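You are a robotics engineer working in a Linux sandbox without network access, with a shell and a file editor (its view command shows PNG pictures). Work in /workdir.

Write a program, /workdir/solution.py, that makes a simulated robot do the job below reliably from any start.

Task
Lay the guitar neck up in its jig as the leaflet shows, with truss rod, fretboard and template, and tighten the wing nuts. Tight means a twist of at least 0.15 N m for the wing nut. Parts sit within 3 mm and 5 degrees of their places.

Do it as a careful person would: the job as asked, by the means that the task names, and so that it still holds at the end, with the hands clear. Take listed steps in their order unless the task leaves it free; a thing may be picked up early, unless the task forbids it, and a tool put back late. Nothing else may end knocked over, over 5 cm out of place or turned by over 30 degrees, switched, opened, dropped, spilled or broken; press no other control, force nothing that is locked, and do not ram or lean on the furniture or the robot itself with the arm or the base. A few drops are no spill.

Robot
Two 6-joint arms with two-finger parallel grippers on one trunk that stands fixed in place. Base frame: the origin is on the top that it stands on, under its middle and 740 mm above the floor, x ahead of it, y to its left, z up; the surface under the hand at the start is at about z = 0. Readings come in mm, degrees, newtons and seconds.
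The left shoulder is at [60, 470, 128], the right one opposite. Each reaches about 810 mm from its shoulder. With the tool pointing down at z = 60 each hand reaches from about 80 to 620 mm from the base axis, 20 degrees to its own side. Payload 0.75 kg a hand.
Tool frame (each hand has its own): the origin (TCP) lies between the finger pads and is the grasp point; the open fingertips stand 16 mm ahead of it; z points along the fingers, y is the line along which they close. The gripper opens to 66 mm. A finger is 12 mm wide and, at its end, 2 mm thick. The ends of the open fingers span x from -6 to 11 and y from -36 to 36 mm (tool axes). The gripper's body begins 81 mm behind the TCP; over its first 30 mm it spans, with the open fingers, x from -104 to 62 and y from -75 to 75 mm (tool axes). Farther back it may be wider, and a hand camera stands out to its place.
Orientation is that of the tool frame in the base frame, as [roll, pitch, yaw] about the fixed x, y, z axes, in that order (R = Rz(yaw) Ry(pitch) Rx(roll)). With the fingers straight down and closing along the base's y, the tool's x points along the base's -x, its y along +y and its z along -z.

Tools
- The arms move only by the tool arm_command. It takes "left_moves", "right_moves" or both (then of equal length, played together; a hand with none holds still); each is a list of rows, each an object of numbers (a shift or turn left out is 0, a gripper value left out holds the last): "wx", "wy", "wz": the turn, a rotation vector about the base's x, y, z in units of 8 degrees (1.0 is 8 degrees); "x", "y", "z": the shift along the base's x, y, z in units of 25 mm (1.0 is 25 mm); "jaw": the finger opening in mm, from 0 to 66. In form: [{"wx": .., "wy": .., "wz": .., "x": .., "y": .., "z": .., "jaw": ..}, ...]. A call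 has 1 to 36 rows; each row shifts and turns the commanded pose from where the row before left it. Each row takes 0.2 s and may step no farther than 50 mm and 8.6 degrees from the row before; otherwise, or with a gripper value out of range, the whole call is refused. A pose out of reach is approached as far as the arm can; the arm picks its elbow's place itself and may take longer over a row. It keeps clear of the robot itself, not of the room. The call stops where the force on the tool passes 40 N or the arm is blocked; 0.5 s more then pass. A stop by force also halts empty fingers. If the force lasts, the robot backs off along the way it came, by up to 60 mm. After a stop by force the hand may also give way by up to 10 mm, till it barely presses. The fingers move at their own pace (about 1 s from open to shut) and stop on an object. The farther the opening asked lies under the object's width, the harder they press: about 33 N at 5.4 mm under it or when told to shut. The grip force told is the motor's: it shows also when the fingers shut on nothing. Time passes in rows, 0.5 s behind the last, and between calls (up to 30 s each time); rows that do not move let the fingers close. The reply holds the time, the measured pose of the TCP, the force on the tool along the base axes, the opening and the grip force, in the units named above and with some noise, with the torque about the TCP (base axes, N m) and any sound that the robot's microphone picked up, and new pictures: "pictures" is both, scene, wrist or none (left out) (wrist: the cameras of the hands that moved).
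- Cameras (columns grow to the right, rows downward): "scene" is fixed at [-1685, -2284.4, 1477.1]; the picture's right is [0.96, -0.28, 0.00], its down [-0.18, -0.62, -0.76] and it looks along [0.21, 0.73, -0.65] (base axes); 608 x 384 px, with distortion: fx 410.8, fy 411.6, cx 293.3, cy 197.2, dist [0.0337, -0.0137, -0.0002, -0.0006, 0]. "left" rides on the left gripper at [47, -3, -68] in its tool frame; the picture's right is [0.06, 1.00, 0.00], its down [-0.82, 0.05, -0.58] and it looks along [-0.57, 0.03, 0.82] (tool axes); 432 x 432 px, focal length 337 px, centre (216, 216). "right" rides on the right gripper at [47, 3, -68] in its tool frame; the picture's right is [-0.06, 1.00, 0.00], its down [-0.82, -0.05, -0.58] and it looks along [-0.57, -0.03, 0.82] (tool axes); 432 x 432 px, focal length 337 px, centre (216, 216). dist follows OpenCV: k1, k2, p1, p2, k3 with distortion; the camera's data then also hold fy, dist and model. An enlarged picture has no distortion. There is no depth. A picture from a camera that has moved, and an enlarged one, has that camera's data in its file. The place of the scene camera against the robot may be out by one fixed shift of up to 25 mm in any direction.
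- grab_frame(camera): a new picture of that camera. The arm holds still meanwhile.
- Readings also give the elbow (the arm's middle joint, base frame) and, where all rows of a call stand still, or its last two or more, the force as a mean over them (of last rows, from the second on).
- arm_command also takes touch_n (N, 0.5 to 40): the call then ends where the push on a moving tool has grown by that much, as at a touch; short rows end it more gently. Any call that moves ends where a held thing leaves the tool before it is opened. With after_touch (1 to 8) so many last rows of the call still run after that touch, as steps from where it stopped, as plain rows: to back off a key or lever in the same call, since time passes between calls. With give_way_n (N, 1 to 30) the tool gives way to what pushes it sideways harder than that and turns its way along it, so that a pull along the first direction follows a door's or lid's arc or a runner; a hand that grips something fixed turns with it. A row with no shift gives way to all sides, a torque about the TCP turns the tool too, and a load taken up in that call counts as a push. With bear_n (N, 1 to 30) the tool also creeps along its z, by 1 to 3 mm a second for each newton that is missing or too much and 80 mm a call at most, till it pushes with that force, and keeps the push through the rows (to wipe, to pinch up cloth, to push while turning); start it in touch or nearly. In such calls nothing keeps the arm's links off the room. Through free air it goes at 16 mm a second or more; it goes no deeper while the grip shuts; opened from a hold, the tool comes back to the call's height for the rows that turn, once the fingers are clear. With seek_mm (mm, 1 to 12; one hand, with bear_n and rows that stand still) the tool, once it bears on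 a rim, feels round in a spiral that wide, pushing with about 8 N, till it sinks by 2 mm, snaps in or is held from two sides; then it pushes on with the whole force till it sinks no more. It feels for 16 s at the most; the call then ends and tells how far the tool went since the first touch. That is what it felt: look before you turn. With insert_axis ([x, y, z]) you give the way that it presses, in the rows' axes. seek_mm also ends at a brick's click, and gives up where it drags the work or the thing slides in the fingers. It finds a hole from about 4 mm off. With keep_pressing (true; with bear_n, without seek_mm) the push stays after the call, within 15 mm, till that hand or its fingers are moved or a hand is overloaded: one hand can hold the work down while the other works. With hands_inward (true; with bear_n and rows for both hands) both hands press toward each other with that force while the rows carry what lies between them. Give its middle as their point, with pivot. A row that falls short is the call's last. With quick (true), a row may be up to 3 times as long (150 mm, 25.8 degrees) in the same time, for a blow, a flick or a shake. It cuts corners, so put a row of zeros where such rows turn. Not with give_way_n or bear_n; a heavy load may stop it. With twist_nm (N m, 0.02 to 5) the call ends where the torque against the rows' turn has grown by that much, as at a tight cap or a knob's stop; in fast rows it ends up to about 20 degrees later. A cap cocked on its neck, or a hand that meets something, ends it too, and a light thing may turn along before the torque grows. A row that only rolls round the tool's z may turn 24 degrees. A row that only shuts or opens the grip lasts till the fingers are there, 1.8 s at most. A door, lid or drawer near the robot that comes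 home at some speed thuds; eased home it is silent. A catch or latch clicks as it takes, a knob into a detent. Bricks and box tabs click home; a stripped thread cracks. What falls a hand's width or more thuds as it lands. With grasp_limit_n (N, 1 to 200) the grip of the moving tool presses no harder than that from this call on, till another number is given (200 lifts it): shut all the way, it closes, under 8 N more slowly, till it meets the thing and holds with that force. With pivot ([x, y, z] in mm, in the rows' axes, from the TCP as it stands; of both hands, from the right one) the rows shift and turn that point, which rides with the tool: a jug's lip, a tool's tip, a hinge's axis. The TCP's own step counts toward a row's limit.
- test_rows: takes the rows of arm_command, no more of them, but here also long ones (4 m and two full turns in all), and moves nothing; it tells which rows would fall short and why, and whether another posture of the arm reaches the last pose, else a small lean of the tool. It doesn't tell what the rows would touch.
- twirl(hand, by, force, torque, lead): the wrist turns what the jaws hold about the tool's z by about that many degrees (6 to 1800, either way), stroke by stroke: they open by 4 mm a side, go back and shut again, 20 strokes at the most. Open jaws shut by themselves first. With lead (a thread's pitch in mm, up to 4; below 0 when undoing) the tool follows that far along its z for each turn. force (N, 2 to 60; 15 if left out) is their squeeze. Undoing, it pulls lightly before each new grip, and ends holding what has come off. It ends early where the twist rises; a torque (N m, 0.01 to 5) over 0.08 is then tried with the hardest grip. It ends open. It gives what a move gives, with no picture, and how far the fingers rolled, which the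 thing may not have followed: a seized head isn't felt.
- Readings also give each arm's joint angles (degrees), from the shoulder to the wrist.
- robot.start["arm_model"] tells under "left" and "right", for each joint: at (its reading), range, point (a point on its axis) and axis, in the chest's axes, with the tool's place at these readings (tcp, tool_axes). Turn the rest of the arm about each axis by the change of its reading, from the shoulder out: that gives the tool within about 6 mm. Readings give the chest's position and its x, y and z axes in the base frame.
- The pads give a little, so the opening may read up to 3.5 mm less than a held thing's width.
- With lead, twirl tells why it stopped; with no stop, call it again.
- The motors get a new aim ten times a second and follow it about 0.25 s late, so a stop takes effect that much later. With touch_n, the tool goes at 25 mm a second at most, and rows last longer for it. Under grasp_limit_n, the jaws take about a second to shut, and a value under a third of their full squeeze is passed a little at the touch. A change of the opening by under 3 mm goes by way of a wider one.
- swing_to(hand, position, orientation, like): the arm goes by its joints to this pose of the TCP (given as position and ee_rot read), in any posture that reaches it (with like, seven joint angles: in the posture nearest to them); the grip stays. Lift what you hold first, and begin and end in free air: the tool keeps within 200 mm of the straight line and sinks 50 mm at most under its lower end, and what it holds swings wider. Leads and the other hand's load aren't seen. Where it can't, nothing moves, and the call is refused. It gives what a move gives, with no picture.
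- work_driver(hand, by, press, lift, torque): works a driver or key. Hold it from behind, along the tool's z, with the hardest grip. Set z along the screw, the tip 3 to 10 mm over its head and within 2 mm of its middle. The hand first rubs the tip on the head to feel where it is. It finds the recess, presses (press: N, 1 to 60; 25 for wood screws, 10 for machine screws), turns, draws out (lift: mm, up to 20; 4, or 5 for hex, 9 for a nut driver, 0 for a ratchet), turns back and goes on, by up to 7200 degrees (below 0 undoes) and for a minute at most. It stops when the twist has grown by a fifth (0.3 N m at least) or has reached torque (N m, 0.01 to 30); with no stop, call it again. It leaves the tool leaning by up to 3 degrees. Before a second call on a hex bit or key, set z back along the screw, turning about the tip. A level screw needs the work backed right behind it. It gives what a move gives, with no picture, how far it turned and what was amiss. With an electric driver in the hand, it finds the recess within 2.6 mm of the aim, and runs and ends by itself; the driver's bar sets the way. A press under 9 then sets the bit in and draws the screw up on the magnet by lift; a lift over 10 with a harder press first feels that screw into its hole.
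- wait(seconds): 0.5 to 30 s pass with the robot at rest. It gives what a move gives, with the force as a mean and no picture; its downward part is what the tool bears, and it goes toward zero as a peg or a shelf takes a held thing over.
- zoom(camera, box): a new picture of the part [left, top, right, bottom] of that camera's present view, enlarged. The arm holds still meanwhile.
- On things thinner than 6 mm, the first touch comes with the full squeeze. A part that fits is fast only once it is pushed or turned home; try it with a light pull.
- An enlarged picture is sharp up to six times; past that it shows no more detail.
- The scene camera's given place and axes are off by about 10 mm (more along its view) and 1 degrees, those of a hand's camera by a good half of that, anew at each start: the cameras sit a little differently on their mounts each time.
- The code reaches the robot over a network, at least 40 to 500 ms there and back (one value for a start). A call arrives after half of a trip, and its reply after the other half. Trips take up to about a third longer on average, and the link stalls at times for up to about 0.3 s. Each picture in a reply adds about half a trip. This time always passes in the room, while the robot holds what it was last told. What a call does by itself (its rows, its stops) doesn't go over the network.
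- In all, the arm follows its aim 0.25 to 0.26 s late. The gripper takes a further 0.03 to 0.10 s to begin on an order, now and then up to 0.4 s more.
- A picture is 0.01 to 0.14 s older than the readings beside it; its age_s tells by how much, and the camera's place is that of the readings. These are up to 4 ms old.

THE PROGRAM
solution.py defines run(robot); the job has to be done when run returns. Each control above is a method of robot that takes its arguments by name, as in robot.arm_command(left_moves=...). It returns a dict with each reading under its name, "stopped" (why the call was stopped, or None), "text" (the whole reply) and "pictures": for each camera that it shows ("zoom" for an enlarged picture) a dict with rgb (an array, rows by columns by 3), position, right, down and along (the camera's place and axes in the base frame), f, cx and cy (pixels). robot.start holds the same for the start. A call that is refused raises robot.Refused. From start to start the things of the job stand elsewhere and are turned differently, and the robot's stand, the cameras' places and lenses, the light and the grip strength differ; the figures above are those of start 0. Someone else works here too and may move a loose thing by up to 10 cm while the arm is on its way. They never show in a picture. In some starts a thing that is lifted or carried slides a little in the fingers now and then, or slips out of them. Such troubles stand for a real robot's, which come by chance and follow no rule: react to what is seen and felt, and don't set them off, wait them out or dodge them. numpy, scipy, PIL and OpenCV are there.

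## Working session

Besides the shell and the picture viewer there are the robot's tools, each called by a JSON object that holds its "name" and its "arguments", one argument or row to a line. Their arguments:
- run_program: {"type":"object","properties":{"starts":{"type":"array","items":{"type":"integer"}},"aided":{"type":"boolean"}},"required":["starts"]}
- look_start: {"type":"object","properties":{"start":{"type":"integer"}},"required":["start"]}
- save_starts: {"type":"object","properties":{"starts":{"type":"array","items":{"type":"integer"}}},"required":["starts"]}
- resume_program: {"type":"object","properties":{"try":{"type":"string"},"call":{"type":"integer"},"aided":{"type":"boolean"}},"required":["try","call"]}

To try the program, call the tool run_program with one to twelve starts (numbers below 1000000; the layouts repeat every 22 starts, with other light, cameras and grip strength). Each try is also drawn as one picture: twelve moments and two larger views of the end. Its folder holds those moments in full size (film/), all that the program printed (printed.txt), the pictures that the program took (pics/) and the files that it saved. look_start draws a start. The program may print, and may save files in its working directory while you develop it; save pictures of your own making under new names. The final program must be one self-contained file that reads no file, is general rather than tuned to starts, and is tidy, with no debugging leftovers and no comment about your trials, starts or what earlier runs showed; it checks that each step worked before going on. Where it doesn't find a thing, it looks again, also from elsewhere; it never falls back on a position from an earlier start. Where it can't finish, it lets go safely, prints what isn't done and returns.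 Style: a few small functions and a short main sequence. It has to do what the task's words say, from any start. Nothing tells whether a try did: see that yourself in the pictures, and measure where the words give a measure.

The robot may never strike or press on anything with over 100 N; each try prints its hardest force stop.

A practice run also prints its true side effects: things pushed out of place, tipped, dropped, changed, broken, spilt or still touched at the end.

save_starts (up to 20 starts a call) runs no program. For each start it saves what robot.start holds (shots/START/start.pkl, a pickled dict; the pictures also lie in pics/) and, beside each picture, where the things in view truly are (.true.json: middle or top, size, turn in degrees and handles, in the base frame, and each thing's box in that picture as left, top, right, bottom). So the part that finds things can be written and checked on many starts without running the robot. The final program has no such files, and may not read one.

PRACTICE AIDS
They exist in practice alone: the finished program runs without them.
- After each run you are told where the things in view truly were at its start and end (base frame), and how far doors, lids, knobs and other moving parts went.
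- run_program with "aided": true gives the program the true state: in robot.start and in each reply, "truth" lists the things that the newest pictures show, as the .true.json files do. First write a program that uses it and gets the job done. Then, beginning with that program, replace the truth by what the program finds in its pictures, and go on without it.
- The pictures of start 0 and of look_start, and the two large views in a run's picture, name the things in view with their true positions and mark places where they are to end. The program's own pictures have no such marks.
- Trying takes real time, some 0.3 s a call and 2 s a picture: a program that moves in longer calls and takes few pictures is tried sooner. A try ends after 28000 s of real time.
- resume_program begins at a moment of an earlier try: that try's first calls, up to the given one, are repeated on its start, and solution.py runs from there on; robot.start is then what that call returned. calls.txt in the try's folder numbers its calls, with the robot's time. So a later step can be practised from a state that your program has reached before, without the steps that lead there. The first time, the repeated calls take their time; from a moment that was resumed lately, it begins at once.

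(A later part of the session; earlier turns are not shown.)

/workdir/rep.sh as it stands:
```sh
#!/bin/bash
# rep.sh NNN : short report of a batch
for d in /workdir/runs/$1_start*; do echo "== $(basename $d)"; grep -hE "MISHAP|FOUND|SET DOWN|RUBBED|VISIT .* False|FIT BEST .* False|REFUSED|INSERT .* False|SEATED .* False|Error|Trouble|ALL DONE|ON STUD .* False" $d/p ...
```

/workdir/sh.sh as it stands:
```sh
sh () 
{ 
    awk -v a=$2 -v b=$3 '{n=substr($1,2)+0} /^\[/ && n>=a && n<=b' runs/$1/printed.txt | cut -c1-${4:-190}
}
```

{"name": "run_program", "arguments": {
  "starts": [3,11,16,18],
  "aided": true
}}

```text
start 3: the program ran to its end; ended at 1224 s after 732 calls; force stops 0; side effects: none; picture: runs/027_start3/film.png
truly, at the start (base frame, mm): routed neck blank middle [174.0, -31.0, 13.0], turned -95.0 degrees; truss rod middle [474.0, 230.0, 17.0], turned -93.0 degrees; drilled fretboard middle [537.0, 226.0, 15.0], turned -93.0 degrees; peghead template middle [554.0, -281.0, 15.0], turned -76.0 degrees; clamp bar middle [510.0, -55.0, 8.0], turned -93.0 degrees; clamp bar middle [514.0, -125.0, 8.0], turned 78.0 degrees; pin block middle [320.0, -359.0, 9.0], turned -87.0 degrees; fretboard rest middle [512.0, 227.0, 6.0], turned -93.0 degrees; leaflet middle [692.0, 72.0, 133.0], turned -90.0 degrees
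truly, at the end (base frame, mm): routed neck blank middle [368.0, 62.0, 31.0], turned -90.0 degrees; drilled fretboard middle [368.0, 156.0, 43.0], turned -90.0 degrees; peghead template middle [367.0, -168.0, 37.0], turned -90.0 degrees; clamp bar middle [367.0, 271.0, 54.0], turned -90.0 degrees; clamp bar middle [367.0, 70.0, 54.0], turned 90.0 degrees; wing nut middle [53.0, 353.0, 9.0], turned -24.0 degrees; pin block middle [322.0, -358.0, 9.0], turned -86.0 degrees; upper cross brace middle [368.0, 605.0, 8.0], turned 0.0 degrees; lower cross brace middle [368.0, 655.0, 8.0], turned 0.0 degrees; fretboard rest middle [512.0, 227.0, 6.0], turned -93.0 degrees; template rest middle [555.0, -280.0, 6.0], turned -76.0 degrees; string pack middle [318.0, -710.0, 9.0], turned -93.0 degrees
-0.1  -0.07 -0.5 ]
[728 1216s] close in False [-2.32 -3.58 18.23  0.78  0.94 -0.5 ]
[728 1216s] MISHAP Mishap is hard to get at in take < fetch < pick_for < start_nut < persist < fit_nuts < run < <module> < _run_code < _run_module_as_main
Traceback (most recent call last):
  File "solution.py", line 2084, in run
    step(world, arms)
    ~~~~^^^^^^^^^^^^^
  File "solution.py", line 1899, in fit_nuts
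    started = {nut: persist(start_nut, world, arms, nut, seat) for nut, seat in in_turn(world, arms, NUTS, NUT_SEATS)}
                    ~~~~~~~^^^^^^^^^^^^^^^^^^^^^^^^^^^^^^^^^^^
  File "solution.py", line 1682, in persist
    raise Trouble(f'{part} {mishap}') from None
<run_path>.Trouble: nut 3 is hard to get at
[729 1217s] jaw 44 tool [ 49.06 341.74  44.49] give [ 0.2   0.1  -0.1  -0.04 -0.09 -0.03] F [2.2, -2.7, 3.5] M [0.09, 0.07, 0.0] w 43.3
[730 1220s] lift 45.0 tool [ 48.78 340.57  91.5 ] give [ 0.01  5.81 -5.68  1.68 -0.43  0.7 ] F [0.2, 0.5, -3.5] M [-0.15, -0.04, 0.04] w 43.7
............................................................................................................................................................................................................................................................................................................................................................................................................................................................................................................................................................................................................................................................................................................................................................................................................................................................................................................................................................................................................................................................................................................................................................................................................................................................................................................................................................................................................................................................................................................................................................

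start 11: the program ran to its end; ended at 1648 s after 922 calls; force stops 0; side effects: none; picture: runs/027_start11/film.png
truly, at the start (base frame, mm): routed neck blank middle [231.0, -6.0, 13.0], turned -90.0 degrees; truss rod middle [481.0, 157.0, 17.0], turned -90.0 degrees; locating pin middle [405.0, -450.0, 22.0], turned 106.0 degrees; drilled fretboard middle [544.0, 157.0, 15.0], turned -90.0 degrees; peghead template middle [556.0, -362.0, 15.0], turned -112.0 degrees; clamp bar middle [515.0, -162.0, 8.0], turned -82.0 degrees; clamp bar middle [506.0, -230.0, 8.0], turned -87.0 degrees; pin block middle [384.0, -456.0, 9.0], turned -74.0 degrees; template rest middle [557.0, -361.0, 6.0], turned -112.0 degrees; fretboard rest middle [519.0, 157.0, 6.0], turned -90.0 degrees; leaflet middle [692.0, -30.0, 133.0], turned -90.0 degrees
truly, at the end (base frame, mm): routed neck blank middle [368.0, -38.0, 31.0], turned -90.0 degrees; drilled fretboard middle [368.0, 55.0, 43.0], turned -90.0 degrees; peghead template middle [368.0, -267.0, 37.0], turned -90.0 degrees; clamp bar middle [368.0, 171.0, 54.0], turned 90.0 degrees; clamp bar middle [368.0, -31.0, 54.0], turned -90.0 degrees; wing nut middle [322.0, -30.0, 71.0], turned 174.0 degrees; wing nut middle [414.0, -30.0, 71.0], turned -47.0 degrees; pin block middle [387.0, -455.0, 9.0], turned -74.0 degrees; template rest middle [557.0, -361.0, 6.0], turned -112.0 degrees; fretboard rest middle [519.0, 157.0, 6.0], turned -90.0 degrees
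 4.0, 1.0] M [0.02, -0.04, 0.06] w 12.3 roll -27.4
[917 1640s] jaw 54 tool [321.5  -28.76  79.33] give [-0.3   0.7  -0.01  0.2   0.11  0.1 ] F [-1.4, 4.1, 0.9] M [-0.12, -0.05, 0.02] w 54.3
[918 1640s] look left jig:0.48 neck:0.76 board:0.96 bar 1:0.05
[918 1640s] sweep 0.30 [0 1] (0.0,0.0,0.0 yaw 24.00 tilt 0.00)
[918 1640s]    nut True jig (-5.0,-45.9,61.6 yaw 82.18 tilt 0.02)
[918 1640s]     TRUE nut 3 [322.0, -30.0, 71.0] yaw 174.0 tilt 0 z [62.0, 80.0] est (322.1,-29.6,61.8 yaw -7.87 tilt 0.06)
[918 1640s] ON STUD nut 3 True z -0.0 TRUE bar 1 [368.0, -31.0, 54.0] yaw -90.0 tilt 0 z [46.0, 62.0] est (366.0,-29.6,45.9 yaw -90.09 tilt 0.28)
[919 1642s] jaw 54 tool [321.25 -28.79  79.05] give [-0.3   0.7   0.09  0.2   0.11  0.1 ] F [-2.0, 4.4, -1.3] M [-0.05, -0.02, -0.03] w 54.3
[920 1644s] lift 45.0 tool [323.16 -29.68 133.62] give [-2.02 -0.79  2.74 -0.02 -0.12 -0.02] F [-6.6, 12.1, -3.4] M [-0.07, -0.04, 0.04] w 54.3
[921 1645s] CHECKPOINT TIGHT nut 3 cpu 86
[921 1645s] ALL DONE
.........................................................................................................................................................................................................................................................................................................................................................................................................................................................................................................................................................................................................................................................................................................................................................................................................................................................................................................................................................................................................................................................................................................................................................................................................................................................................................................................................................................................................................................................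...................................................................................................

start 16: the program ran to its end; ended at 1616 s after 795 calls; force stops 0; side effects: none; picture: runs/027_start16/film.png
truly, at the start (base frame, mm): routed neck blank middle [240.0, 54.0, 13.0], turned -90.0 degrees; truss rod middle [462.0, 248.0, 17.0], turned -87.0 degrees; drilled fretboard middle [525.0, 251.0, 15.0], turned -87.0 degrees; peghead template middle [507.0, -262.0, 15.0], turned -77.0 degrees; clamp bar middle [523.0, -94.0, 8.0], turned 154.0 degrees; clamp bar middle [611.0, -248.0, 8.0], turned 175.0 degrees; fretboard rest middle [500.0, 250.0, 6.0], turned -87.0 degrees; template rest middle [508.0, -261.0, 6.0], turned -77.0 degrees; pin block middle [372.0, -353.0, 9.0], turned -97.0 degrees; leaflet middle [694.0, 88.0, 133.0], turned -88.0 degrees
truly, at the end (base frame, mm): routed neck blank middle [368.0, 63.0, 31.0], turned -90.0 degrees; drilled fretboard middle [368.0, 156.0, 43.0], turned -90.0 degrees; peghead template middle [368.0, -167.0, 37.0], turned -90.0 degrees; clamp bar middle [367.0, 269.0, 54.0], turned -89.0 degrees; clamp bar middle [367.0, 71.0, 54.0], turned 90.0 degrees; wing nut middle [322.0, 70.0, 71.0], turned -6.0 degrees; wing nut middle [322.0, 270.0, 71.0], turned -153.0 degrees; wing nut middle [414.0, 270.0, 71.0], turned -155.0 degrees; pin block middle [371.0, -353.0, 9.0], turned -97.0 degrees; upper cross brace middle [368.0, 605.0, 8.0], turned 0.0 degrees; fretboard rest middle [500.0, 250.0, 6.0], turned -87.0 degrees; lower cross brace middle [368.0, 655.0, 8.0], turned 0.0 degrees; template rest middle [508.0, -261.0, 6.0], turned -77.0 degrees; string pack middle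 [318.0, -710.0, 9.0], turned -93.0 degrees; straight brace middle [518.0, 620.0, 8.0], turned -90.0 degrees
 0.] F [1.2, -0.6, 1.9] M [0.07, 0.14, 0.08] w 12.4 roll -42.6
[790 1608s] jaw 54 tool [322.95 269.24  80.87] give [-0.2 -0.3 -0.1 -0.1 -0.   0.2] F [0.8, -1.0, -0.2] M [0.06, -0.02, 0.04] w 53.8
[791 1608s] look left jig:1.00 neck:0.08 board:1.00 bar 1:0.93
[791 1608s] sweep 0.57 [1 0] (0.0,0.0,0.0 yaw 24.00 tilt 0.00)
[791 1608s]    nut True jig (-205.1,-46.0,61.7 yaw 117.01 tilt 0.01)
[791 1608s]     TRUE nut 0 [322.0, 270.0, 71.0] yaw -153.0 tilt 0 z [62.0, 80.0] est (324.3,269.5,61.8 yaw 27.31 tilt 0.04)
[791 1608s] ON STUD nut 0 True z 0.1 TRUE bar 1 [367.0, 269.0, 54.0] yaw -89.0 tilt 0 z [46.0, 62.0] est (369.6,269.3,45.6 yaw -89.17 tilt 0.08)
[792 1610s] jaw 54 tool [322.55 269.1   80.5 ] give [-0.1 -0.2 -0.1 -0.1 -0.   0.2] F [0.3, -0.5, 0.7] M [0.04, -0.07, 0.08] w 53.8
[793 1612s] lift 45.0 tool [325.56 267.18 132.23] give [-2.65 -0.47 -6.23  0.63  0.86 -0.08] F [0.1, -0.4, -3.9] M [-0.03, -0.08, -0.05] w 53.8
[794 1614s] CHECKPOINT TIGHT nut 0 cpu 55
[794 1614s] ALL DONE
............................................................................................................................................................................................................................................................................................................................................................................................................................................................................................................................................................................................................................................................................................................................................................................................................................................................................................................................................................................................................................................................................................................................................................................................................................................................................................................................................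................................................................................................................................................................................................................

start 18: the program ran to its end; ended at 2164 s after 1048 calls; force stops 1, the hardest at 40 N; side effects: none; picture: runs/027_start18/film.png
truly, at the start (base frame, mm): routed neck blank middle [136.0, 34.0, 13.0], turned 86.0 degrees; truss rod middle [475.0, 140.0, 17.0], turned -91.0 degrees; drilled fretboard middle [538.0, 138.0, 15.0], turned -91.0 degrees; peghead template middle [546.0, -385.0, 15.0], turned -56.0 degrees; clamp bar middle [257.0, -12.0, 8.0], turned 150.0 degrees; clamp bar middle [515.0, -246.0, 8.0], turned -95.0 degrees; fretboard rest middle [513.0, 139.0, 6.0], turned -91.0 degrees; pin block middle [383.0, -442.0, 9.0], turned -100.0 degrees; leaflet middle [692.0, -30.0, 133.0], turned -90.0 degrees; upper cross brace middle [368.0, 505.0, 8.0], turned 0.0 degrees
truly, at the end (base frame, mm): routed neck blank middle [368.0, -38.0, 31.0], turned -90.0 degrees; drilled fretboard middle [367.0, 54.0, 43.0], turned -90.0 degrees; peghead template middle [368.0, -268.0, 37.0], turned -90.0 degrees; clamp bar middle [367.0, 171.0, 54.0], turned -90.0 degrees; clamp bar middle [369.0, -31.0, 54.0], turned -90.0 degrees; wing nut middle [322.0, -30.0, 71.0], turned -65.0 degrees; wing nut middle [414.0, -30.0, 71.0], turned -12.0 degrees; pin block middle [383.0, -442.0, 9.0], turned -99.0 degrees; upper cross brace middle [368.0, 505.0, 8.0], turned 0.0 degrees; lower cross brace middle [368.0, 555.0, 8.0], turned 0.0 degrees; template rest middle [546.0, -383.0, 6.0], turned -56.0 degrees; fretboard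 rest middle [514.0, 138.0, 6.0], turned -91.0 degrees
4] M [0.04, -0.05, 0.04] w 13.3 roll -84.1
[1043 2154s] jaw 54 tool [411.2  -25.67  79.68] give [ 0.4   0.71 -0.69  0.14 -0.14  0.1 ] F [5.6, 6.5, 1.7] M [-0.03, 0.03, 0.03] w 53.6
[1044 2154s] look right jig:0.40 neck:0.73 board:0.88 bar 0:0.17
[1044 2154s] sweep 0.48 [ 1 -2] (0.0,0.0,0.0 yaw 32.00 tilt 0.00)
[1044 2154s]    nut True jig (-5.3,45.8,61.2 yaw -102.62 tilt 0.10)
[1044 2154s]     TRUE nut 2 [414.0, -30.0, 71.0] yaw -12.0 tilt 0 z [62.0, 80.0] est (412.3,-27.8,61.2 yaw 167.71 tilt 0.11)
[1044 2154s] ON STUD nut 2 True z -0.4 TRUE bar 0 [369.0, -31.0, 54.0] yaw -90.0 tilt 0 z [46.0, 62.0] est (365.5,-28.3,45.6 yaw 90.23 tilt 0.05)
[1045 2156s] jaw 54 tool [411.04 -25.48  77.67] give [ 0.31  0.51 -0.89  0.14 -0.14  0.1 ] F [4.1, 5.5, 1.1] M [-0.04, 0.02, -0.01] w 53.6
[1046 2159s] lift 45.0 tool [412.9  -24.72 132.57] give [-1.9   1.54  2.55  0.12 -0.    0.02] F [-7.3, -9.7, -3.2] M [0.05, 0.0, -0.06] w 53.6
[1047 2161s] CHECKPOINT TIGHT nut 2 cpu 121
[1047 2161s] ALL DONE
..................................................................................................................................................................................................................................................................................................................................................................................................................................................................................................................................................................................................................................................................................................................................................................................................................................................................................................................................................................................................................................................................................................................................................................................................................................................................................................................................................................................................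..........................................................................................................................................................
```

```bash
cd /workdir; ./rep.sh 027; . ./sh.sh; sh 027_start3 440 520 200 | grep -v search
```

```text
== 027_start11
[79 131s] SET DOWN rod (212.1,-20.7,4.2 yaw -89.65 tilt 90.00)
[90 154s] FOUND AGAIN rod (212.8,-21.0,3.2 yaw -90.12 tilt 89.86) TRUE rod [208.0, -21.0, 4.0] yaw -90.0 tilt 90 z [-1.0, 9.0]
[112 192s] SET DOWN rod (484.9,157.3,16.3 yaw -89.81 tilt 90.00)
[136 235s] SET DOWN rod (213.6,-18.9,0.0 yaw -89.63 tilt 0.00)
[176 291s] SEATED rod False [ 0.43  0.01  5.64  0.41  0.79 -0.04]
[184 308s] RUBBED
[191 317s] SEATED rod False [ 0.61  0.07  5.97  0.32  0.73 -0.07]
[202 340s] RUBBED
[209 348s] SEATED rod False [ 0.63  0.09  5.82  0.38  0.73 -0.09]
[209 348s] MISHAP Mishap does not lie right in fit_rod
[219 367s] FOUND AGAIN rod (368.7,53.2,35.4 yaw -89.92 tilt 1.02) TRUE rod [368.0, 53.0, 39.0] yaw -90.0 tilt 179 z [30.0, 47.0]
[225 375s] SEATED rod False [ 0.56  0.09  5.71  0.33  0.76 -0.05]
[235 396s] RUBBED
[242 404s] SEATED rod False [ 0.59  0.09  5.76  0.34  0.74 -0.07]
[251 423s] RUBBED
[258 431s] SEATED rod False [ 0.64  0.06  5.72  0.35  0.77 -0.06]
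[268 450s] FOUND AGAIN rod (368.5,53.5,35.5 yaw -89.91 tilt 1.04) TRUE rod [368.0, 53.0, 39.0] yaw -90.0 tilt 179 z [30.0, 47.0]
[322 530s] SET DOWN pin 0 (199.0,-0.6,0.0 yaw 0.07 tilt 0.00)
[470 753s] SET DOWN bar 0 (200.0,2.2,0.0 yaw -0.05 tilt 0.00)
[680 1157s] SET DOWN nut 0 (197.1,0.7,0.0 yaw -149.61 tilt 0.00)
[710 1202s] INSERT nut 0 False [-1.63  0.5   4.26  0.22  0.25 -0.  ]
[921 1645s] ALL DONE
== 027_start16
[52 96s] INSERT neck False [-1.4  -0.76  5.    0.25 -0.08  0.42]
[130 245s] SET DOWN pin 0 (215.7,0.3,0.0 yaw 0.06 tilt 0.00)
[200 365s] INSERT pin 1 False [-0.57 -2.63 10.01 -0.16 -0.01 -0.11]
[252 452s] INSERT board False [ 1.36 -0.07  8.49  0.3  -0.23  0.09]
[301 532s] INSERT template False [-1.4  -0.    9.37  0.31  0.27 -0.15]
[337 607s] SET DOWN bar 1 (216.4,0.2,0.0 yaw -150.31 tilt 0.00)
[389 698s] REFUSED swing_to it found no way there; nothing moved
[643 1283s] SET DOWN nut 2 (214.1,-0.7,0.0 yaw -29.79 tilt 0.00)
[794 1614s] ALL DONE
== 027_start18
[47 96s] MISHAP Slipped slips from the fingers in arrive < send < settle < come_over < line_up < lower_into < off_lower < put_in
[73 147s] SET DOWN rod (171.0,-0.4,0.0 yaw -89.60 tilt 0.00)
[85 177s] FOUND AGAIN rod (180.9,1.1,4.2 yaw -89.42 tilt 89.91) TRUE rod [178.0, 0.0, 4.0] yaw -90.0 tilt 90 z [-1.0, 9.0]
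[108 222s] SET DOWN rod (477.9,141.6,16.2 yaw -90.59 tilt 90.00)
[130 266s] SET DOWN rod (171.3,0.4,0.0 yaw -89.87 tilt 0.00)
[136 273s] MISHAP Mishap is not where it was in make_sure < take < fetch < pick_for < put_in < fit_rod
[149 304s] FOUND AGAIN rod (167.8,0.4,3.1 yaw -89.62 tilt 89.98) TRUE rod [166.0, 0.0, 4.0] yaw -90.0 tilt 90 z [-1.0, 9.0]
[170 345s] SET DOWN rod (476.7,141.2,16.2 yaw -90.70 tilt 90.00)
[183 370s] MISHAP Slipped slips from the fingers in arrive < send < glide < shift < lift < take < fetch < pick_for < put_in < fit_rod
[184 371s] MISHAP Slipped slips from the fingers in arrive < send < set_jaw < free_hand
[198 401s] FOUND AGAIN rod (481.5,142.6,15.4 yaw -90.51 tilt 89.99) TRUE rod [480.0, 140.0, 15.0] yaw -91.0 tilt 90 z [11.0, 19.0]
[221 450s] SET DOWN rod (169.2,0.6,0.0 yaw -90.13 tilt 0.00)
[249 498s] INSERT rod False [-0.45  0.74  9.78 -0.03 -0.1   0.37]
[274 538s] SEATED rod False [ 0.93 -0.06  9.67 -0.01 -0.34 -0.05]
[283 560s] RUBBED
[290 571s] SEATED rod False [ 4.63  1.52  8.99  1.31 -0.8   0.23]
[299 593s] RUBBED
[306 603s] SEATED rod False [ 4.57  0.67  8.09 -0.21 -1.12 -0.19]
[306 603s] MISHAP Mishap does not lie right in fit_rod
[316 624s] FOUND AGAIN rod (371.0,45.7,47.2 yaw -89.12 tilt 89.68) TRUE rod [369.0, 44.0, 44.0] yaw -90.0 tilt 134 z [36.0, 52.0]
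[322 634s] SEATED rod False [ 4.6   0.57  8.29 -0.23 -1.17 -0.2 ]
[331 656s] RUBBED
[338 666s] SEATED rod False [ 4.56  0.46 11.06 -1.32 -0.75  0.17]
[348 690s] RUBBED
[355 701s] SEATED rod False [ 7.44 -0.35 10.02 -0.56 -0.71 -0.25]
[365 722s] FOUND AGAIN rod (367.2,42.4,40.3 yaw -89.47 tilt 0.29) TRUE rod [369.0, 41.0, 43.0] yaw -90.0 tilt 1 z [38.0, 49.0]
[415 811s] SET DOWN pin 0 (169.6,59.6,0.0 yaw -30.01 tilt 0.00)
[498 961s] MISHAP Slipped slips from the fingers in arrive < send < glide < shift < lift < take < fetch < pick_for < put_in
[499 963s] MISHAP Slipped slips from the fingers in arrive < send < set_jaw < free_hand
[509 979s] FOUND AGAIN board (527.9,145.4,12.8 yaw -91.92 tilt 0.13) TRUE board [530.0, 142.0, 15.0] yaw -92.0 tilt 0 z [12.0, 18.0]
[776 1546s] MISHAP Mishap is not where it was in make_sure < take < fetch < pick_for
[787 1564s] FOUND AGAIN nut 2 (375.5,398.4,0.0 yaw 84.46 tilt 0.00) TRUE nut 2 [380.0, 397.0, 9.0] yaw -95.0 tilt 0 z [0.0, 18.0]
[808 1605s] SET DOWN nut 2 (199.6,0.5,0.0 yaw -0.25 tilt 0.00)
[1047 2161s] ALL DONE
== 027_start3
[117 191s] SEATED rod False [-0.    0.05  8.43  0.16 -0.17 -0.12]
[128 215s] RUBBED
[135 223s] SEATED rod False [-0.    0.29  8.5   0.17 -0.28 -0.12]
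[144 243s] RUBBED
[151 251s] SEATED rod False [-0.    0.32  8.43  0.3  -0.27 -0.12]
[151 251s] MISHAP Mishap does not lie right in fit_rod
[159 265s] FOUND AGAIN rod (364.3,127.4,38.5 yaw 90.39 tilt 0.75) TRUE rod [367.0, 151.0, 43.0] yaw -90.0 tilt 0 z [38.0, 49.0]
[165 273s] SEATED rod False [-0.    0.26  8.45  0.3  -0.24 -0.1 ]
[175 294s] RUBBED
[182 303s] SEATED rod False [-0.    0.48  8.52  0.3  -0.36 -0.1 ]
[191 323s] RUBBED
[198 330s] SEATED rod False [-0.    0.64  8.64  0.31 -0.35 -0.09]
[206 345s] FOUND AGAIN rod (363.9,125.4,43.6 yaw 90.19 tilt 0.29) TRUE rod [369.0, 149.0, 43.0] yaw -90.0 tilt 1 z [38.0, 49.0]
[218 364s] MISHAP Slipped slips from the fingers in arrive < send < glide < bring < lower_into < off_lower < put_in < fit_rod
[219 365s] MISHAP Slipped slips from the fingers in arrive < send < set_jaw < free_hand
[232 388s] FOUND AGAIN rod (354.1,136.9,40.8 yaw -94.72 tilt 0.27) TRUE rod [357.0, 137.0, 45.0] yaw -95.0 tilt 0 z [40.0, 49.0]
[285 470s] SET DOWN pin 0 (198.9,1.0,0.0 yaw 0.17 tilt 0.00)
[618 1072s] MISHAP Mishap is hard to get at in take < fetch < pick_for
[629 1084s] FOUND AGAIN nut 3 (49.1,351.4,0.0 yaw 156.18 tilt 0.00) TRUE nut 3 [53.0, 353.0, 9.0] yaw -24.0 tilt 0 z [0.0, 18.0]
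[636 1094s] MISHAP Mishap is hard to get at in take < fetch < pick_for
[647 1106s] FOUND AGAIN nut 3 (49.4,351.5,0.0 yaw 156.18 tilt 0.00) TRUE nut 3 [53.0, 353.0, 9.0] yaw -24.0 tilt 0 z [0.0, 18.0]
[655 1118s] MISHAP Mishap is hard to get at in take < fetch < pick_for
[666 1130s] FOUND AGAIN nut 3 (49.4,351.4,0.0 yaw 156.18 tilt 0.00) TRUE nut 3 [53.0, 353.0, 9.0] yaw -24.0 tilt 0 z [0.0, 18.0]
[673 1140s] MISHAP Mishap is hard to get at in take < fetch < pick_for
[684 1153s] FOUND AGAIN nut 3 (49.2,351.3,0.0 yaw -25.71 tilt 0.00) TRUE nut 3 [53.0, 353.0, 9.0] yaw -24.0 tilt 0 z [0.0, 18.0]
[691 1163s] MISHAP Mishap is hard to get at in take < fetch < pick_for
[702 1175s] FOUND AGAIN nut 3 (49.4,351.2,0.0 yaw 156.18 tilt 0.00) TRUE nut 3 [53.0, 353.0, 9.0] yaw -24.0 tilt 0 z [0.0, 18.0]
[708 1186s] MISHAP Mishap is hard to get at in take < fetch < pick_for
[719 1200s] FOUND AGAIN nut 3 (49.7,351.3,0.0 yaw -24.68 tilt 0.00) TRUE nut 3 [53.0, 353.0, 9.0] yaw -24.0 tilt 0 z [0.0, 18.0]
[728 1216s] MISHAP Mishap is hard to get at in take < fetch < pick_for
    raise Trouble(f'{part} {mishap}') from None
<run_path>.Trouble: nut 3 is hard to get at
[443 722s] look left jig:1.00 board:0.95 bar 1:0.82 bar 1 in hand moved [-0.89  0.05 -5.41 -0.35 -0.51 -0.32]
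[443 722s]     TRUE bar 1 [368.0, 269.0, 118.0] yaw -90.0 tilt 0 z [110.0, 127.0] est (363.8,269.6,109.3 yaw 90.40 tilt 0.82)
[445 727s] settle left [ 0.13  0.18  0.71 -0.22  0.04 -0.05] lag [-0.34  0.28  0.07 -0.17  0.09 -0.18]
[446 727s] look left neck:0.25 board:1.00 bar 1:1.00 bar 1 in hand moved [-1.4   0.    0.91  0.15  0.31 -0.11]
[446 727s]     TRUE bar 1 [368.0, 270.0, 89.0] yaw -90.0 tilt 1 z [80.0, 97.0] est (365.6,270.6,79.8 yaw 90.17 tilt 0.32)
[447 727s] look left neck:0.14 board:1.00 bar 1:1.00 bar 1 in hand moved [-0.12 -0.02  0.11  0.1   0.02 -0.05]
[447 727s]     TRUE bar 1 [368.0, 270.0, 89.0] yaw -90.0 tilt 1 z [80.0, 97.0] est (365.6,270.6,79.7 yaw 90.15 tilt 0.40)
[448 730s] settle left [ 0.25 -0.16 -0.1   0.13  0.06 -0.01] lag [-0.35  0.15  0.21 -0.21 -0.05 -0.08]
[449 732s] lower 8.1 tool [342.75 269.71  91.03] give [-0.07 -1.12  1.01 -0.17 -0.09  0.  ] F [2.9, -0.1, 2.5] M [0.04, 0.03, -0.01] w 22.9
[450 733s] lower 4.8 tool [342.7  269.96  86.2 ] give [-0.14 -0.93  0.94 -0.08 -0.    0.06] F [1.6, 0.2, 2.8] M [0.07, 0.0, 0.0] w 22.9
[451 735s] lower 4.9 tool [342.99 269.91  80.87] give [ 0.09 -1.04  0.39 -0.17  0.    0.01] F [2.4, -0.6, 4.1] M [0.07, 0.09, 0.01] w 22.9
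[452 737s] lower 5.3 tool [342.79 269.78  75.85] give [-0.18 -1.25  0.6  -0.08 -0.11 -0.13] F [2.3, -0.8, 3.3] M [0.05, 0.05, -0.02] w 22.9
[453 738s] lower 5.0 tool [342.57 269.83  70.63] give [-0.45 -1.26  0.26 -0.16 -0.    0.02] F [1.7, -0.5, 2.8] M [0.1, 0.07, 0.01] w 22.9
[454 740s] lower 5.3 tool [342.76 270.28  65.91] give [-0.32 -0.87  0.7  -0.07 -0.01  0.07] F [-0.1, 0.6, 5.5] M [0.07, 0.09, -0.03] w 22.9
[454 740s] INSERT bar 1 True [ 0.28 -0.14 -0.04  0.22 -0.15  0.17]
[455 741s] jaw 42 tool [341.58 268.37  65.21] give [-1.53 -2.77 -0.   -0.41  0.21 -0.13] F [0.0, -0.5, 1.9] M [-0.03, -0.02, -0.02] w 41.7
[456 744s] lift 45.0 tool [342.17 267.08 114.84] give [-4.89  1.46 -9.48  0.86  1.4   0.2 ] F [-0.2, 0.0, -3.8] M [-0.08, -0.05, 0.0] w 41.8
[459 747s] look left jig:0.18 neck:0.96 board:0.93 bar 1:0.79 pin 0:1.00
[459 747s]     TRUE bar 1 [367.0, 271.0, 54.0] yaw -90.0 tilt 0 z [46.0, 62.0] est (364.6,270.3,45.1 yaw 90.30 tilt 0.51)
[459 747s] found at bar 1 [ 0.23 -0.03 -0.5   0.23 -0.4   0.18]
[459 747s] SEATED bar 1 True [ 0.01 -0.24 -0.04  0.05 -0.    0.12]
[459 747s] CHECKPOINT bar 1 cpu 56
[459 747s] plan bar 0 (512.2,-124.6,-0.0 yaw 78.19 tilt 0.01) ('right', 24, '(0.0,13.9,20.9 yaw -90.00 tilt 30.00)', '(365.1,70.5,45.8 yaw 90.12 tilt 0.05)')
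[459 747s] plan bar 0 (512.2,-124.6,-0.0 yaw 78.19 tilt 0.01) ('right', 24, '(0.0,13.9,20.9 yaw -90.00 tilt 30.00)', '(365.1,70.5,45.8 yaw 90.12 tilt 0.05)')
[462 752s] look right jig:1.00 bar 0:1.00
[462 752s]     TRUE bar 0 [514.0, -125.0, 8.0] yaw 78.0 tilt 0 z [0.0, 16.0] est (512.4,-125.4,-0.1 yaw 77.93 tilt 0.01)
[463 754s] jaw 42 tool [ 421.49 -106.3   142.37] give [-3.9   0.01 -7.52 -0.44  0.84  0.12] F [-3.6, -4.8, 0.0] M [0.0, 0.07, 0.03] w 42.3
[465 756s] look right bar 0:1.00
[465 756s]     TRUE bar 0 [514.0, -125.0, 8.0] yaw 78.0 tilt 0 z [0.0, 16.0] est (513.4,-125.3,-0.1 yaw 77.86 tilt 0.01)
[467 761s] settle right [ 0.55  0.13  0.91  0.15 -0.05  0.15] lag [-0.19  0.45  0.16 -0.05  0.32 -0.15]
[468 762s] lower 15.7 tool [ 498.88 -121.23   21.28] give [-0.59  1.48 -0.3   0.34  0.14  0.16] F [2.2, -0.1, 2.6] M [-0.06, 0.08, -0.03] w 42.3
[468 762s] close in True [-0.81 -1.01  0.97  0.16 -0.17 -0.09]
[469 764s] jaw 0 tool [ 498.17 -121.73   19.69] give [-1.28  0.99 -1.91  0.11  0.29  0.11] F [0.4, 0.8, 3.7] M [-0.07, 0.07, -0.06] w 22.7
[470 766s] lift 45.0 tool [ 500.02 -119.86   60.92] give [ -3.92   0.15 -22.12  -1.56   1.67  -0.06] F [0.8, 1.5, -3.5] M [0.03, -0.07, -0.02] w 22.7
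[470 766s] TAKEN bar 0
[474 771s] look right jig:1.00 board:0.86 bar 0:1.00 bar 0 in hand moved [-1.19  0.   -1.36  0.06 -0.27 -0.14]
[474 771s]     TRUE bar 0 [367.0, 73.0, 110.0] yaw 91.0 tilt 1 z [102.0, 118.0] est (364.8,72.7,101.2 yaw 90.55 tilt 0.38)
[475 774s] settle right [-0.07  0.09  2.97  0.39 -0.12 -0.28] lag [-0.2   0.75  0.15 -0.01  0.31 -0.49]
[476 774s] look right neck:0.06 board:1.00 bar 0:1.00 bar 0 in hand moved [ 0.03 -0.02 -0.06  0.05  0.01 -0.02]
[476 774s]     TRUE bar 0 [367.0, 70.0, 87.0] yaw 91.0 tilt 0 z [79.0, 95.0] est (364.7,70.3,78.3 yaw 90.42 tilt 0.52)
[477 774s] look right neck:0.06 board:1.00 bar 0:1.00 bar 0 in hand moved [ 0.   -0.01 -0.01  0.03 -0.   -0.02]
[477 774s]     TRUE bar 0 [367.0, 70.0, 87.0] yaw 91.0 tilt 0 z [79.0, 95.0] est (364.6,70.3,78.1 yaw 90.43 tilt 0.56)
[481 782s] settle right [-0.11 -0.27 -2.02 -0.09  0.3  -0.17] lag [-0.3   0.48  0.61 -0.03 -0.14 -0.25]
[482 784s] lower 10.1 tool [348.82  71.04  92.33] give [-1.12  0.55  4.11  0.04 -0.25  0.08] F [1.6, 6.8, 9.5] M [-0.16, 0.27, 0.07] w 22.7
[483 786s] lower 2.8 tool [349.94  71.1   87.47] give [ 0.01  0.73  2.    0.04 -0.25 -0.02] F [1.8, 2.0, 2.0] M [-0.09, -0.12, 0.01] w 22.7
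[484 787s] lower 4.9 tool [350.06  71.18  81.34] give [ 0.14  0.92  0.65 -0.04 -0.05 -0.17] F [1.4, 2.3, 2.4] M [-0.11, -0.02, -0.01] w 22.7
[485 789s] lower 6.2 tool [349.91  70.2   73.33] give [ 0.    0.17 -1.27 -0.21 -0.05  0.02] F [1.5, 1.5, 1.2] M [-0.07, -0.02, 0.06] w 22.7
[486 791s] lower 8.0 tool [350.04  70.98  67.98] give [ 0.13  1.05  1.34 -0.04  0.05 -0.07] F [0.7, -0.3, 1.9] M [-0.13, -0.01, 0.01] w 22.7
[487 792s] lower 5.1 tool [349.69  71.04  65.21] give [-0.25  1.19  3.61 -0.04 -0.25 -0.08] F [0.7, -0.5, 6.8] M [-0.19, 0.13, -0.03] w 22.7
[487 792s] INSERT bar 0 True [-0.47 -0.01  0.01  0.45  0.01 -0.13]
[488 794s] jaw 42 tool [349.9   71.03  65.41] give [-0.05  1.19  3.81 -0.04 -0.35 -0.08] F [1.7, 3.4, 0.2] M [-0.1, 0.07, 0.02] w 42.0
[489 796s] lift 45.0 tool [350.62  70.24 107.18] give [ -2.63  -1.08 -10.91  -0.8    0.36  -0.35] F [-3.4, -8.5, -2.9] M [0.05, -0.07, -0.08] w 42.0
[492 800s] look right jig:0.75 neck:0.69 board:0.73 bar 0:0.51 bar 1:0.79
[492 800s] look right jig:0.75 neck:0.69 board:0.73 bar 0:0.53 bar 1:0.82
[492 800s]     TRUE bar 0 [367.0, 70.0, 54.0] yaw 90.0 tilt 0 z [46.0, 62.0] est (364.3,70.5,45.6 yaw 90.01 tilt 0.28)
[492 800s] found at bar 0 [ 0.09 -0.81 -0.17 -0.24 -0.16 -0.11]
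[492 800s] SEATED bar 0 True [ 0.13 -0.81 -0.05 -0.1  -0.   -0.18]
[492 800s] CHECKPOINT bar 0 cpu 59
[492 800s] plan nut 0 (458.0,550.5,0.0 yaw 139.29 tilt 0.00) ('left', 14.2, '(-1.0,0.0,16.5 yaw 180.00 tilt 0.00)', '(410.6,270.7,68.1 yaw -89.88 tilt 0.05)')
[492 800s] plan nut 1 (174.5,489.0,0.0 yaw -88.39 tilt 0.00) None
[492 800s] plan nut 2 (279.5,447.0,0.0 yaw 20.89 tilt 0.00) ('left', 14.2, '(1.0,0.0,16.5 yaw 0.00 tilt 0.00)', '(410.6,270.7,68.1 yaw 90.12 tilt 0.05)')
[492 800s] plan nut 3 (50.0,352.5,0.0 yaw -25.71 tilt 0.00) None
[492 800s] plan nut 2 (279.5,447.0,0.0 yaw 20.89 tilt 0.00) ('left', 14.2, '(1.0,0.0,16.5 yaw 0.00 tilt 0.00)', '(410.6,270.7,68.1 yaw 90.12 tilt 0.05)')
[495 804s] look left jig:1.00
[495 804s] sweep 0.50 [-1 -1] (0.0,0.0,0.0 yaw -16.00 tilt 0.00)
[495 804s]    nut True None (279.4,446.6,-0.0 yaw 4.89 tilt 0.00)
[495 804s]     TRUE nut 2 [283.0, 446.0, 9.0] yaw -177.0 tilt 0 z [0.0, 18.0] est (279.4,446.6,-0.0 yaw 4.89 tilt 0.00)
[495 804s] plan nut 2 (279.4,446.6,-0.0 yaw 4.89 tilt 0.00) ('left', 14.2, '(1.0,0.0,16.5 yaw 0.00 tilt 0.00)', '(410.6,270.7,68.1 yaw 90.12 tilt 0.05)')
[497 806s] look left jig:0.93
[497 806s] sweep 0.55 [0 0] (0.0,0.0,0.0 yaw -4.00 tilt 0.00)
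[497 806s]    nut True None (279.4,446.6,-0.0 yaw 0.89 tilt 0.00)
[497 806s]     TRUE nut 2 [283.0, 446.0, 9.0] yaw -177.0 tilt 0 z [0.0, 18.0] est (279.4,446.6,-0.0 yaw 0.89 tilt 0.00)
[498 809s] jaw 28 tool [279.63 444.34 148.97] give [-0.56 -2.42 -0.86 -0.25  0.32  0.02] F [1.6, -0.1, 1.5] M [0.03, 0.02, 0.02] w 27.7
[500 810s] look left jig:0.53
[500 810s] sweep 0.43 [ 0 -1] (0.0,0.0,0.0 yaw 0.00 tilt 0.00)
[500 810s]    nut True None (279.1,446.5,-0.0 yaw 0.89 tilt 0.00)
[500 810s]     TRUE nut 2 [283.0, 446.0, 9.0] yaw -177.0 tilt 0 z [0.0, 18.0] est (279.1,446.5,-0.0 yaw 0.89 tilt 0.00)
[502 814s] settle left [ 0.27 -0.63 -0.34 -0.11 -0.16 -0.23] lag [-0.22 -0.16  0.08 -0.07  0.25 -0.25]
[503 817s] lower 26.3 tool [280.29 446.53  16.37] give [ 0.39 -0.59  2.91  0.04  0.05  0.08] F [-5.0, 1.3, 20.6] M [-0.26, 0.22, -0.15] w 27.6
[503 817s] found at left [ 0.    0.   -0.19  0.    0.    0.  ]
[504 818s] lower -2.9 tool [280.45 446.51  16.61] give [ 0.39 -0.59  0.1   0.04  0.05  0.08] F [-2.6, 1.2, 12.2] M [-0.17, -0.04, -0.03] w 27.5
[505 818s] look left 
[505 818s] sweep 0.44 [0 0] (0.0,0.0,0.0 yaw 0.00 tilt 0.00)
[505 818s]    nut True None (279.1,446.5,-0.0 yaw 0.89 tilt 0.00)
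[505 818s]     TRUE nut 2 [283.0, 446.0, 9.0] yaw -177.0 tilt 0 z [0.0, 18.0] est (279.1,446.5,-0.0 yaw 0.89 tilt 0.00)
[505 818s] close in True [ 0.35  0.23 -0.24  0.06 -0.07  0.35]
[506 820s] jaw 0 tool [280.24 446.1   16.6 ] give [ 0.19 -0.99  0.1  -0.06  0.05  0.17] F [-1.8, 0.4, 8.5] M [-0.04, -0.05, 0.02] w 13.3
[507 822s] lift 45.0 tool [282.69 446.58  63.47] give [-5.65 -0.19 -8.24  0.1   1.51 -0.1 ] F [-0.8, -0.5, -4.7] M [0.06, -0.07, 0.05] w 13.3
[507 822s] TAKEN nut 2
[511 828s] look left jig:1.00 neck:0.89 board:0.91 bar 1:0.54 nut 2 in hand moved [ 0.01 -0.   -0.01  0.   -0.01  0.  ]
[511 828s] sweep 0.53 [-1  1] (0.0,0.0,0.0 yaw -6.00 tilt 0.00)
[511 828s]    nut True left (-1.1,-0.2,-16.2 yaw -6.06 tilt 0.10)
[511 828s]     TRUE nut 2 [414.0, 271.0, 105.0] yaw -64.0 tilt 1 z [96.0, 114.0] est (411.3,270.3,96.4 yaw 84.11 tilt 0.43)
[512 830s] settle left [-1.66  0.28  3.73 -0.26 -0.18 -0.13] lag [-0.22  0.55 -0.2  -0.22  0.08 -0.08]
[513 830s] look left jig:1.00 neck:0.81 board:0.94 bar 1:0.62 pin 0:0.65 nut 2 in hand moved [ 0.    0.   -0.01  0.   -0.01  0.  ]
[513 830s] sweep 0.50 [0 1] (0.0,0.0,0.0 yaw 18.00 tilt 0.00)
[513 830s]    nut True left (-1.0,-0.2,-16.1 yaw 11.95 tilt 0.10)
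[513 830s]     TRUE nut 2 [415.0, 270.0, 85.0] yaw -57.0 tilt 1 z [76.0, 94.0] est (411.8,270.1,76.4 yaw 108.42 tilt 0.38)
[514 830s] look left jig:1.00 neck:0.85 board:0.62 bar 1:0.08 nut 2 in hand moved [-0.  0. -0.  0. -0.  0.]
[514 830s] sweep 0.48 [1 0] (0.0,0.0,0.0 yaw 15.00 tilt 0.00)
[514 830s]    nut True left (-1.0,-0.1,-16.1 yaw 26.98 tilt 0.06)
[514 830s]     TRUE nut 2 [415.0, 270.0, 85.0] yaw -57.0 tilt 1 z [76.0, 94.0] est (411.5,270.2,76.1 yaw 123.46 tilt 0.44)
[519 841s] settle left [-0.19 -0.69  0.36  0.2   0.19 -0.01] lag [-0.2   0.23  0.12 -0.11 -0.02 -0.21]
[520 843s] lower 7.6 tool [410.52 271.25  84.94] give [-0.46 -0.77 -0.94  0.01  0.3   0.01] F [2.0, -0.3, 1.4] M [-0.06, 0.1, -0.06] w 12.6
[520 843s] INSERT nut 2 True [ 0.41 -0.45  0.78 -0.21 -0.09  0.02]
```

```bash
cd /workdir && . ./sh.sh; sh 027_start3 610 637 330 | grep -v search; grep -E "plan nut 3|NOTE" runs/027_start3/printed.txt | cut -c1-260 | tail -24
```

```text
[610 1058s] jaw 54 tool [317.19 270.34  79.86] give [-2.3   0.22 -3.4  -0.06  0.64  0.34] F [-1.3, 1.7, 0.6] M [0.0, -0.08, 0.09] w 54.0
[611 1061s] lift 45.0 tool [317.92 269.31 125.6 ] give [ -4.65   0.53 -12.1    0.64   1.6   -0.05] F [-0.2, -0.1, -3.4] M [-0.03, -0.08, 0.0] w 54.0
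[612 1062s] CHECKPOINT started nut 0 cpu 64
[612 1062s] plan nut 1 (174.5,489.0,0.0 yaw -88.39 tilt 0.00) None
[612 1062s] plan nut 3 (50.0,352.5,0.0 yaw -25.71 tilt 0.00) None
[612 1062s] plan nut 3 (50.0,352.5,0.0 yaw -25.71 tilt 0.00) None
[612 1062s] plan nut 3 (50.0,352.5,0.0 yaw -25.71 tilt 0.00) ('left', 34, '(2.1,-7.4,27.0 yaw -85.00 tilt 30.54)', '(200.0,0.0,0.0 yaw -30.00 tilt 0.00)')
[614 1065s] look left 
[614 1065s] sweep 0.56 [-2  6] (0.0,0.0,0.0 yaw 0.00 tilt 0.00)
[614 1065s]    nut True None (49.0,351.0,-0.0 yaw -25.71 tilt 0.00)
[614 1065s]     TRUE nut 3 [53.0, 353.0, 9.0] yaw -24.0 tilt 0 z [0.0, 18.0] est (49.0,351.0,-0.0 yaw -25.71 tilt 0.00)
[615 1068s] jaw 44 tool [ 35.85 273.87 146.95] give [-1.54  0.32 -3.12  0.51  0.32  0.3 ] F [0.0, -4.3, -0.6] M [-0.07, 0.08, -0.04] w 44.0
[617 1070s] look left 
[617 1070s] sweep 0.62 [-1  1] (0.0,0.0,0.0 yaw 0.00 tilt 0.00)
[617 1070s]    nut True None (48.7,350.9,0.0 yaw -25.71 tilt 0.00)
[617 1070s]     TRUE nut 3 [53.0, 353.0, 9.0] yaw -24.0 tilt 0 z [0.0, 18.0] est (48.7,350.9,0.0 yaw -25.71 tilt 0.00)
[618 1072s] NOTE arm_command None left hand out of reach, approached as far as the arm can: row 5 (row 5: the arm would meet the robot's body; short by 3.0 mm and 0.0 degrees)
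[618 1072s] settle left [ 0.86  3.9  -4.09  0.84 -0.47  0.26] lag [-0.18  0.32 -0.14 -0.39  0.22 -0.15]
[618 1072s] close in False [-4.4   1.26 16.93  0.01  0.92 -0.39]
[618 1072s] MISHAP Mishap is hard to get at in take < fetch < pick_for < start_nut < persist < fit_nuts < run < <module> < _run_code < _run_module_as_main
[619 1073s] jaw 44 tool [ 46.35 339.58  43.89] give [-0.1   0.2  -0.2   0.09 -0.04  0.  ] F [-0.2, -1.8, 3.6] M [0.07, -0.02, -0.05] w 44.0
[620 1075s] lift 45.0 tool [ 47.47 336.64  90.79] give [ 0.81  4.41 -4.97  1.44 -0.44  0.09] F [-0.4, -0.8, -3.6] M [-0.09, -0.06, 0.0] w 44.0
[623 1078s] look left 
[625 1080s] look left 
[627 1082s] look left 
[627 1082s] guesses nut 3 (49.7,351.9,0.0 yaw 160.18 tilt 0.00) (-65.8,350.4,0.0 yaw 76.61 tilt 0.00) (-80.8,275.4,0.0 yaw 34.82 tilt 0.00)
[629 1084s] look left 
[629 1084s] sweep 0.65 [-2  2] (0.0,0.0,0.0 yaw -4.00 tilt 0.00)
[629 1084s]    nut True None (49.1,351.4,0.0 yaw 156.18 tilt 0.00)
[629 1084s] VISIT nut 3 True
[629 1084s] FOUND AGAIN nut 3 (49.1,351.4,0.0 yaw 156.18 tilt 0.00) TRUE nut 3 [53.0, 353.0, 9.0] yaw -24.0 tilt 0 z [0.0, 18.0] est (49.1,351.4,0.0 yaw 156.18 tilt 0.00)
[629 1084s] plan nut 3 (49.1,351.4,0.0 yaw 156.18 tilt 0.00) None
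[629 1084s] plan nut 3 (49.1,351.4,0.0 yaw 156.18 tilt 0.00) ('left', 34, '(-0.5,5.5,26.5 yaw 95.00 tilt 20.00)', '(200.0,0.0,0.0 yaw -120.00 tilt 0.00)')
[631 1087s] look left 
[631 1087s] sweep 0.59 [1 0] (0.0,0.0,0.0 yaw 0.00 tilt 0.00)
[631 1087s]    nut True None (49.4,351.4,0.0 yaw 156.18 tilt 0.00)
[631 1087s]     TRUE nut 3 [53.0, 353.0, 9.0] yaw -24.0 tilt 0 z [0.0, 18.0] est (49.4,351.4,0.0 yaw 156.18 tilt 0.00)
[632 1089s] jaw 44 tool [ 32.15 307.95 146.65] give [-0.63  4.36 -3.4   0.46  0.38  0.67] F [0.2, 3.8, -1.5] M [0.05, 0.0, 0.01] w 43.7
[633 1090s] NOTE arm_command None left hand out of reach, approached as far as the arm can: row 4 (row 4: the arm would meet the robot's body; short by 10.0 mm and 0.0 degrees)
[634 1090s] look left 
[634 1090s] sweep 0.65 [-1  1] (0.0,0.0,0.0 yaw 0.00 tilt 0.00)
[634 1090s]    nut True None (49.1,351.2,0.0 yaw 156.18 tilt 0.00)
[634 1090s]     TRUE nut 3 [53.0, 353.0, 9.0] yaw -24.0 tilt 0 z [0.0, 18.0] est (49.1,351.2,0.0 yaw 156.18 tilt 0.00)
[636 1094s] NOTE arm_command None left hand out of reach, approached as far as the arm can: row 5 (row 5: the arm would meet the robot's body; short by 4.0 mm and 1.0 degrees)
[636 1094s] settle left [-0.27  3.28 -1.46  1.06 -0.36  0.2 ] lag [-0.18  0.32 -0.14 -0.39  0.22 -0.15]
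[636 1094s] close in False [-1.3  -1.35 14.73  0.07  1.12 -0.19]
[636 1094s] MISHAP Mishap is hard to get at in take < fetch < pick_for < start_nut < persist < fit_nuts < run < <module> < _run_code < _run_module_as_main
[637 1095s] jaw 44 tool [ 47.38 342.85  40.53] give [-0.2   0.2  -0.4   0.09 -0.04  0.1 ] F [0.1, -3.8, 1.9] M [0.1, 0.01, -0.01] w 43.8
[629 1084s] plan nut 3 (49.1,351.4,0.0 yaw 156.18 tilt 0.00) None
[629 1084s] plan nut 3 (49.1,351.4,0.0 yaw 156.18 tilt 0.00) ('left', 34, '(-0.5,5.5,26.5 yaw 95.00 tilt 20.00)', '(200.0,0.0,0.0 yaw -120.00 tilt 0.00)')
[633 1090s] NOTE arm_command None left hand out of reach, approached as far as the arm can: row 4 (row 4: the arm would meet the robot's body; short by 10.0 mm and 0.0 degrees)
[636 1094s] NOTE arm_command None left hand out of reach, approached as far as the arm can: row 5 (row 5: the arm would meet the robot's body; short by 4.0 mm and 1.0 degrees)
[647 1106s] plan nut 3 (49.4,351.5,0.0 yaw 156.18 tilt 0.00) None
[647 1106s] plan nut 3 (49.4,351.5,0.0 yaw 156.18 tilt 0.00) ('left', 34, '(-0.8,9.4,24.9 yaw 95.00 tilt 40.00)', '(200.0,0.0,0.0 yaw 30.00 tilt 0.00)')
[651 1113s] NOTE arm_command None left hand out of reach, approached as far as the arm can: row 5 (row 5: the arm would meet the robot's body; short by 4.0 mm and 0.0 degrees)
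[655 1118s] NOTE arm_command None left hand out of reach, approached as far as the arm can: row 5 (row 5: the arm would meet the robot's body; short by 3.0 mm and 0.0 degrees)
[666 1130s] plan nut 3 (49.4,351.4,0.0 yaw 156.18 tilt 0.00) None
[666 1130s] plan nut 3 (49.4,351.4,0.0 yaw 156.18 tilt 0.00) ('left', 34, '(0.7,7.7,27.0 yaw 95.00 tilt 30.54)', '(200.0,0.0,0.0 yaw 150.00 tilt 0.00)')
[670 1137s] NOTE arm_command None left hand out of reach, approached as far as the arm can: row 5 (row 5: the arm would meet the robot's body; short by 8.0 mm and 0.0 degrees)
[673 1140s] NOTE arm_command None left hand out of reach, approached as far as the arm can: row 5 (row 5: the arm would meet the robot's body; short by 5.0 mm and 1.0 degrees)
[684 1153s] plan nut 3 (49.2,351.3,0.0 yaw -25.71 tilt 0.00) None
[684 1153s] plan nut 3 (49.2,351.3,0.0 yaw -25.71 tilt 0.00) ('left', 34, '(3.3,-5.2,28.6 yaw -85.00 tilt 23.20)', '(200.0,0.0,0.0 yaw 60.00 tilt 0.00)')
[688 1159s] NOTE arm_command None left hand out of reach, approached as far as the arm can: row 4 (row 4: the arm would meet the robot's body; short by 9.0 mm and 0.0 degrees)
[691 1163s] NOTE arm_command None left hand out of reach, approached as far as the arm can: row 5 (row 5: the arm would meet the robot's body; short by 4.0 mm and 1.0 degrees)
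[702 1175s] plan nut 3 (49.4,351.2,0.0 yaw 156.18 tilt 0.00) None
[702 1175s] plan nut 3 (49.4,351.2,0.0 yaw 156.18 tilt 0.00) ('left', 34, '(-2.8,5.7,29.0 yaw -90.00 tilt 32.10)', '(200.0,0.0,0.0 yaw 0.00 tilt 0.00)')
[708 1186s] NOTE arm_command None left hand out of reach, approached as far as the arm can: row 5 (row 5: the arm would meet the robot's body; short by 4.0 mm and 1.0 degrees)
[719 1200s] plan nut 3 (49.7,351.3,0.0 yaw -24.68 tilt 0.00) None
[719 1200s] plan nut 3 (49.7,351.3,0.0 yaw -24.68 tilt 0.00) ('left', 34, '(3.3,-5.5,29.0 yaw 95.00 tilt 32.10)', '(200.0,0.0,0.0 yaw -150.00 tilt 0.00)')
[721 1204s] plan nut 3 (49.3,352.0,0.0 yaw -24.68 tilt 0.00) ('left', 34, '(0.5,-5.5,26.5 yaw -85.00 tilt 20.00)', '(200.0,0.0,0.0 yaw 60.00 tilt 0.00)')
[725 1213s] NOTE arm_command None left hand out of reach, approached as far as the arm can: row 4 (row 4: the arm would meet the robot's body; short by 10.0 mm and 0.0 degrees)
[728 1216s] NOTE arm_command None left hand out of reach, approached as far as the arm can: row 5 (row 5: the arm would meet the robot's body; short by 6.0 mm and 1.0 degrees)
```

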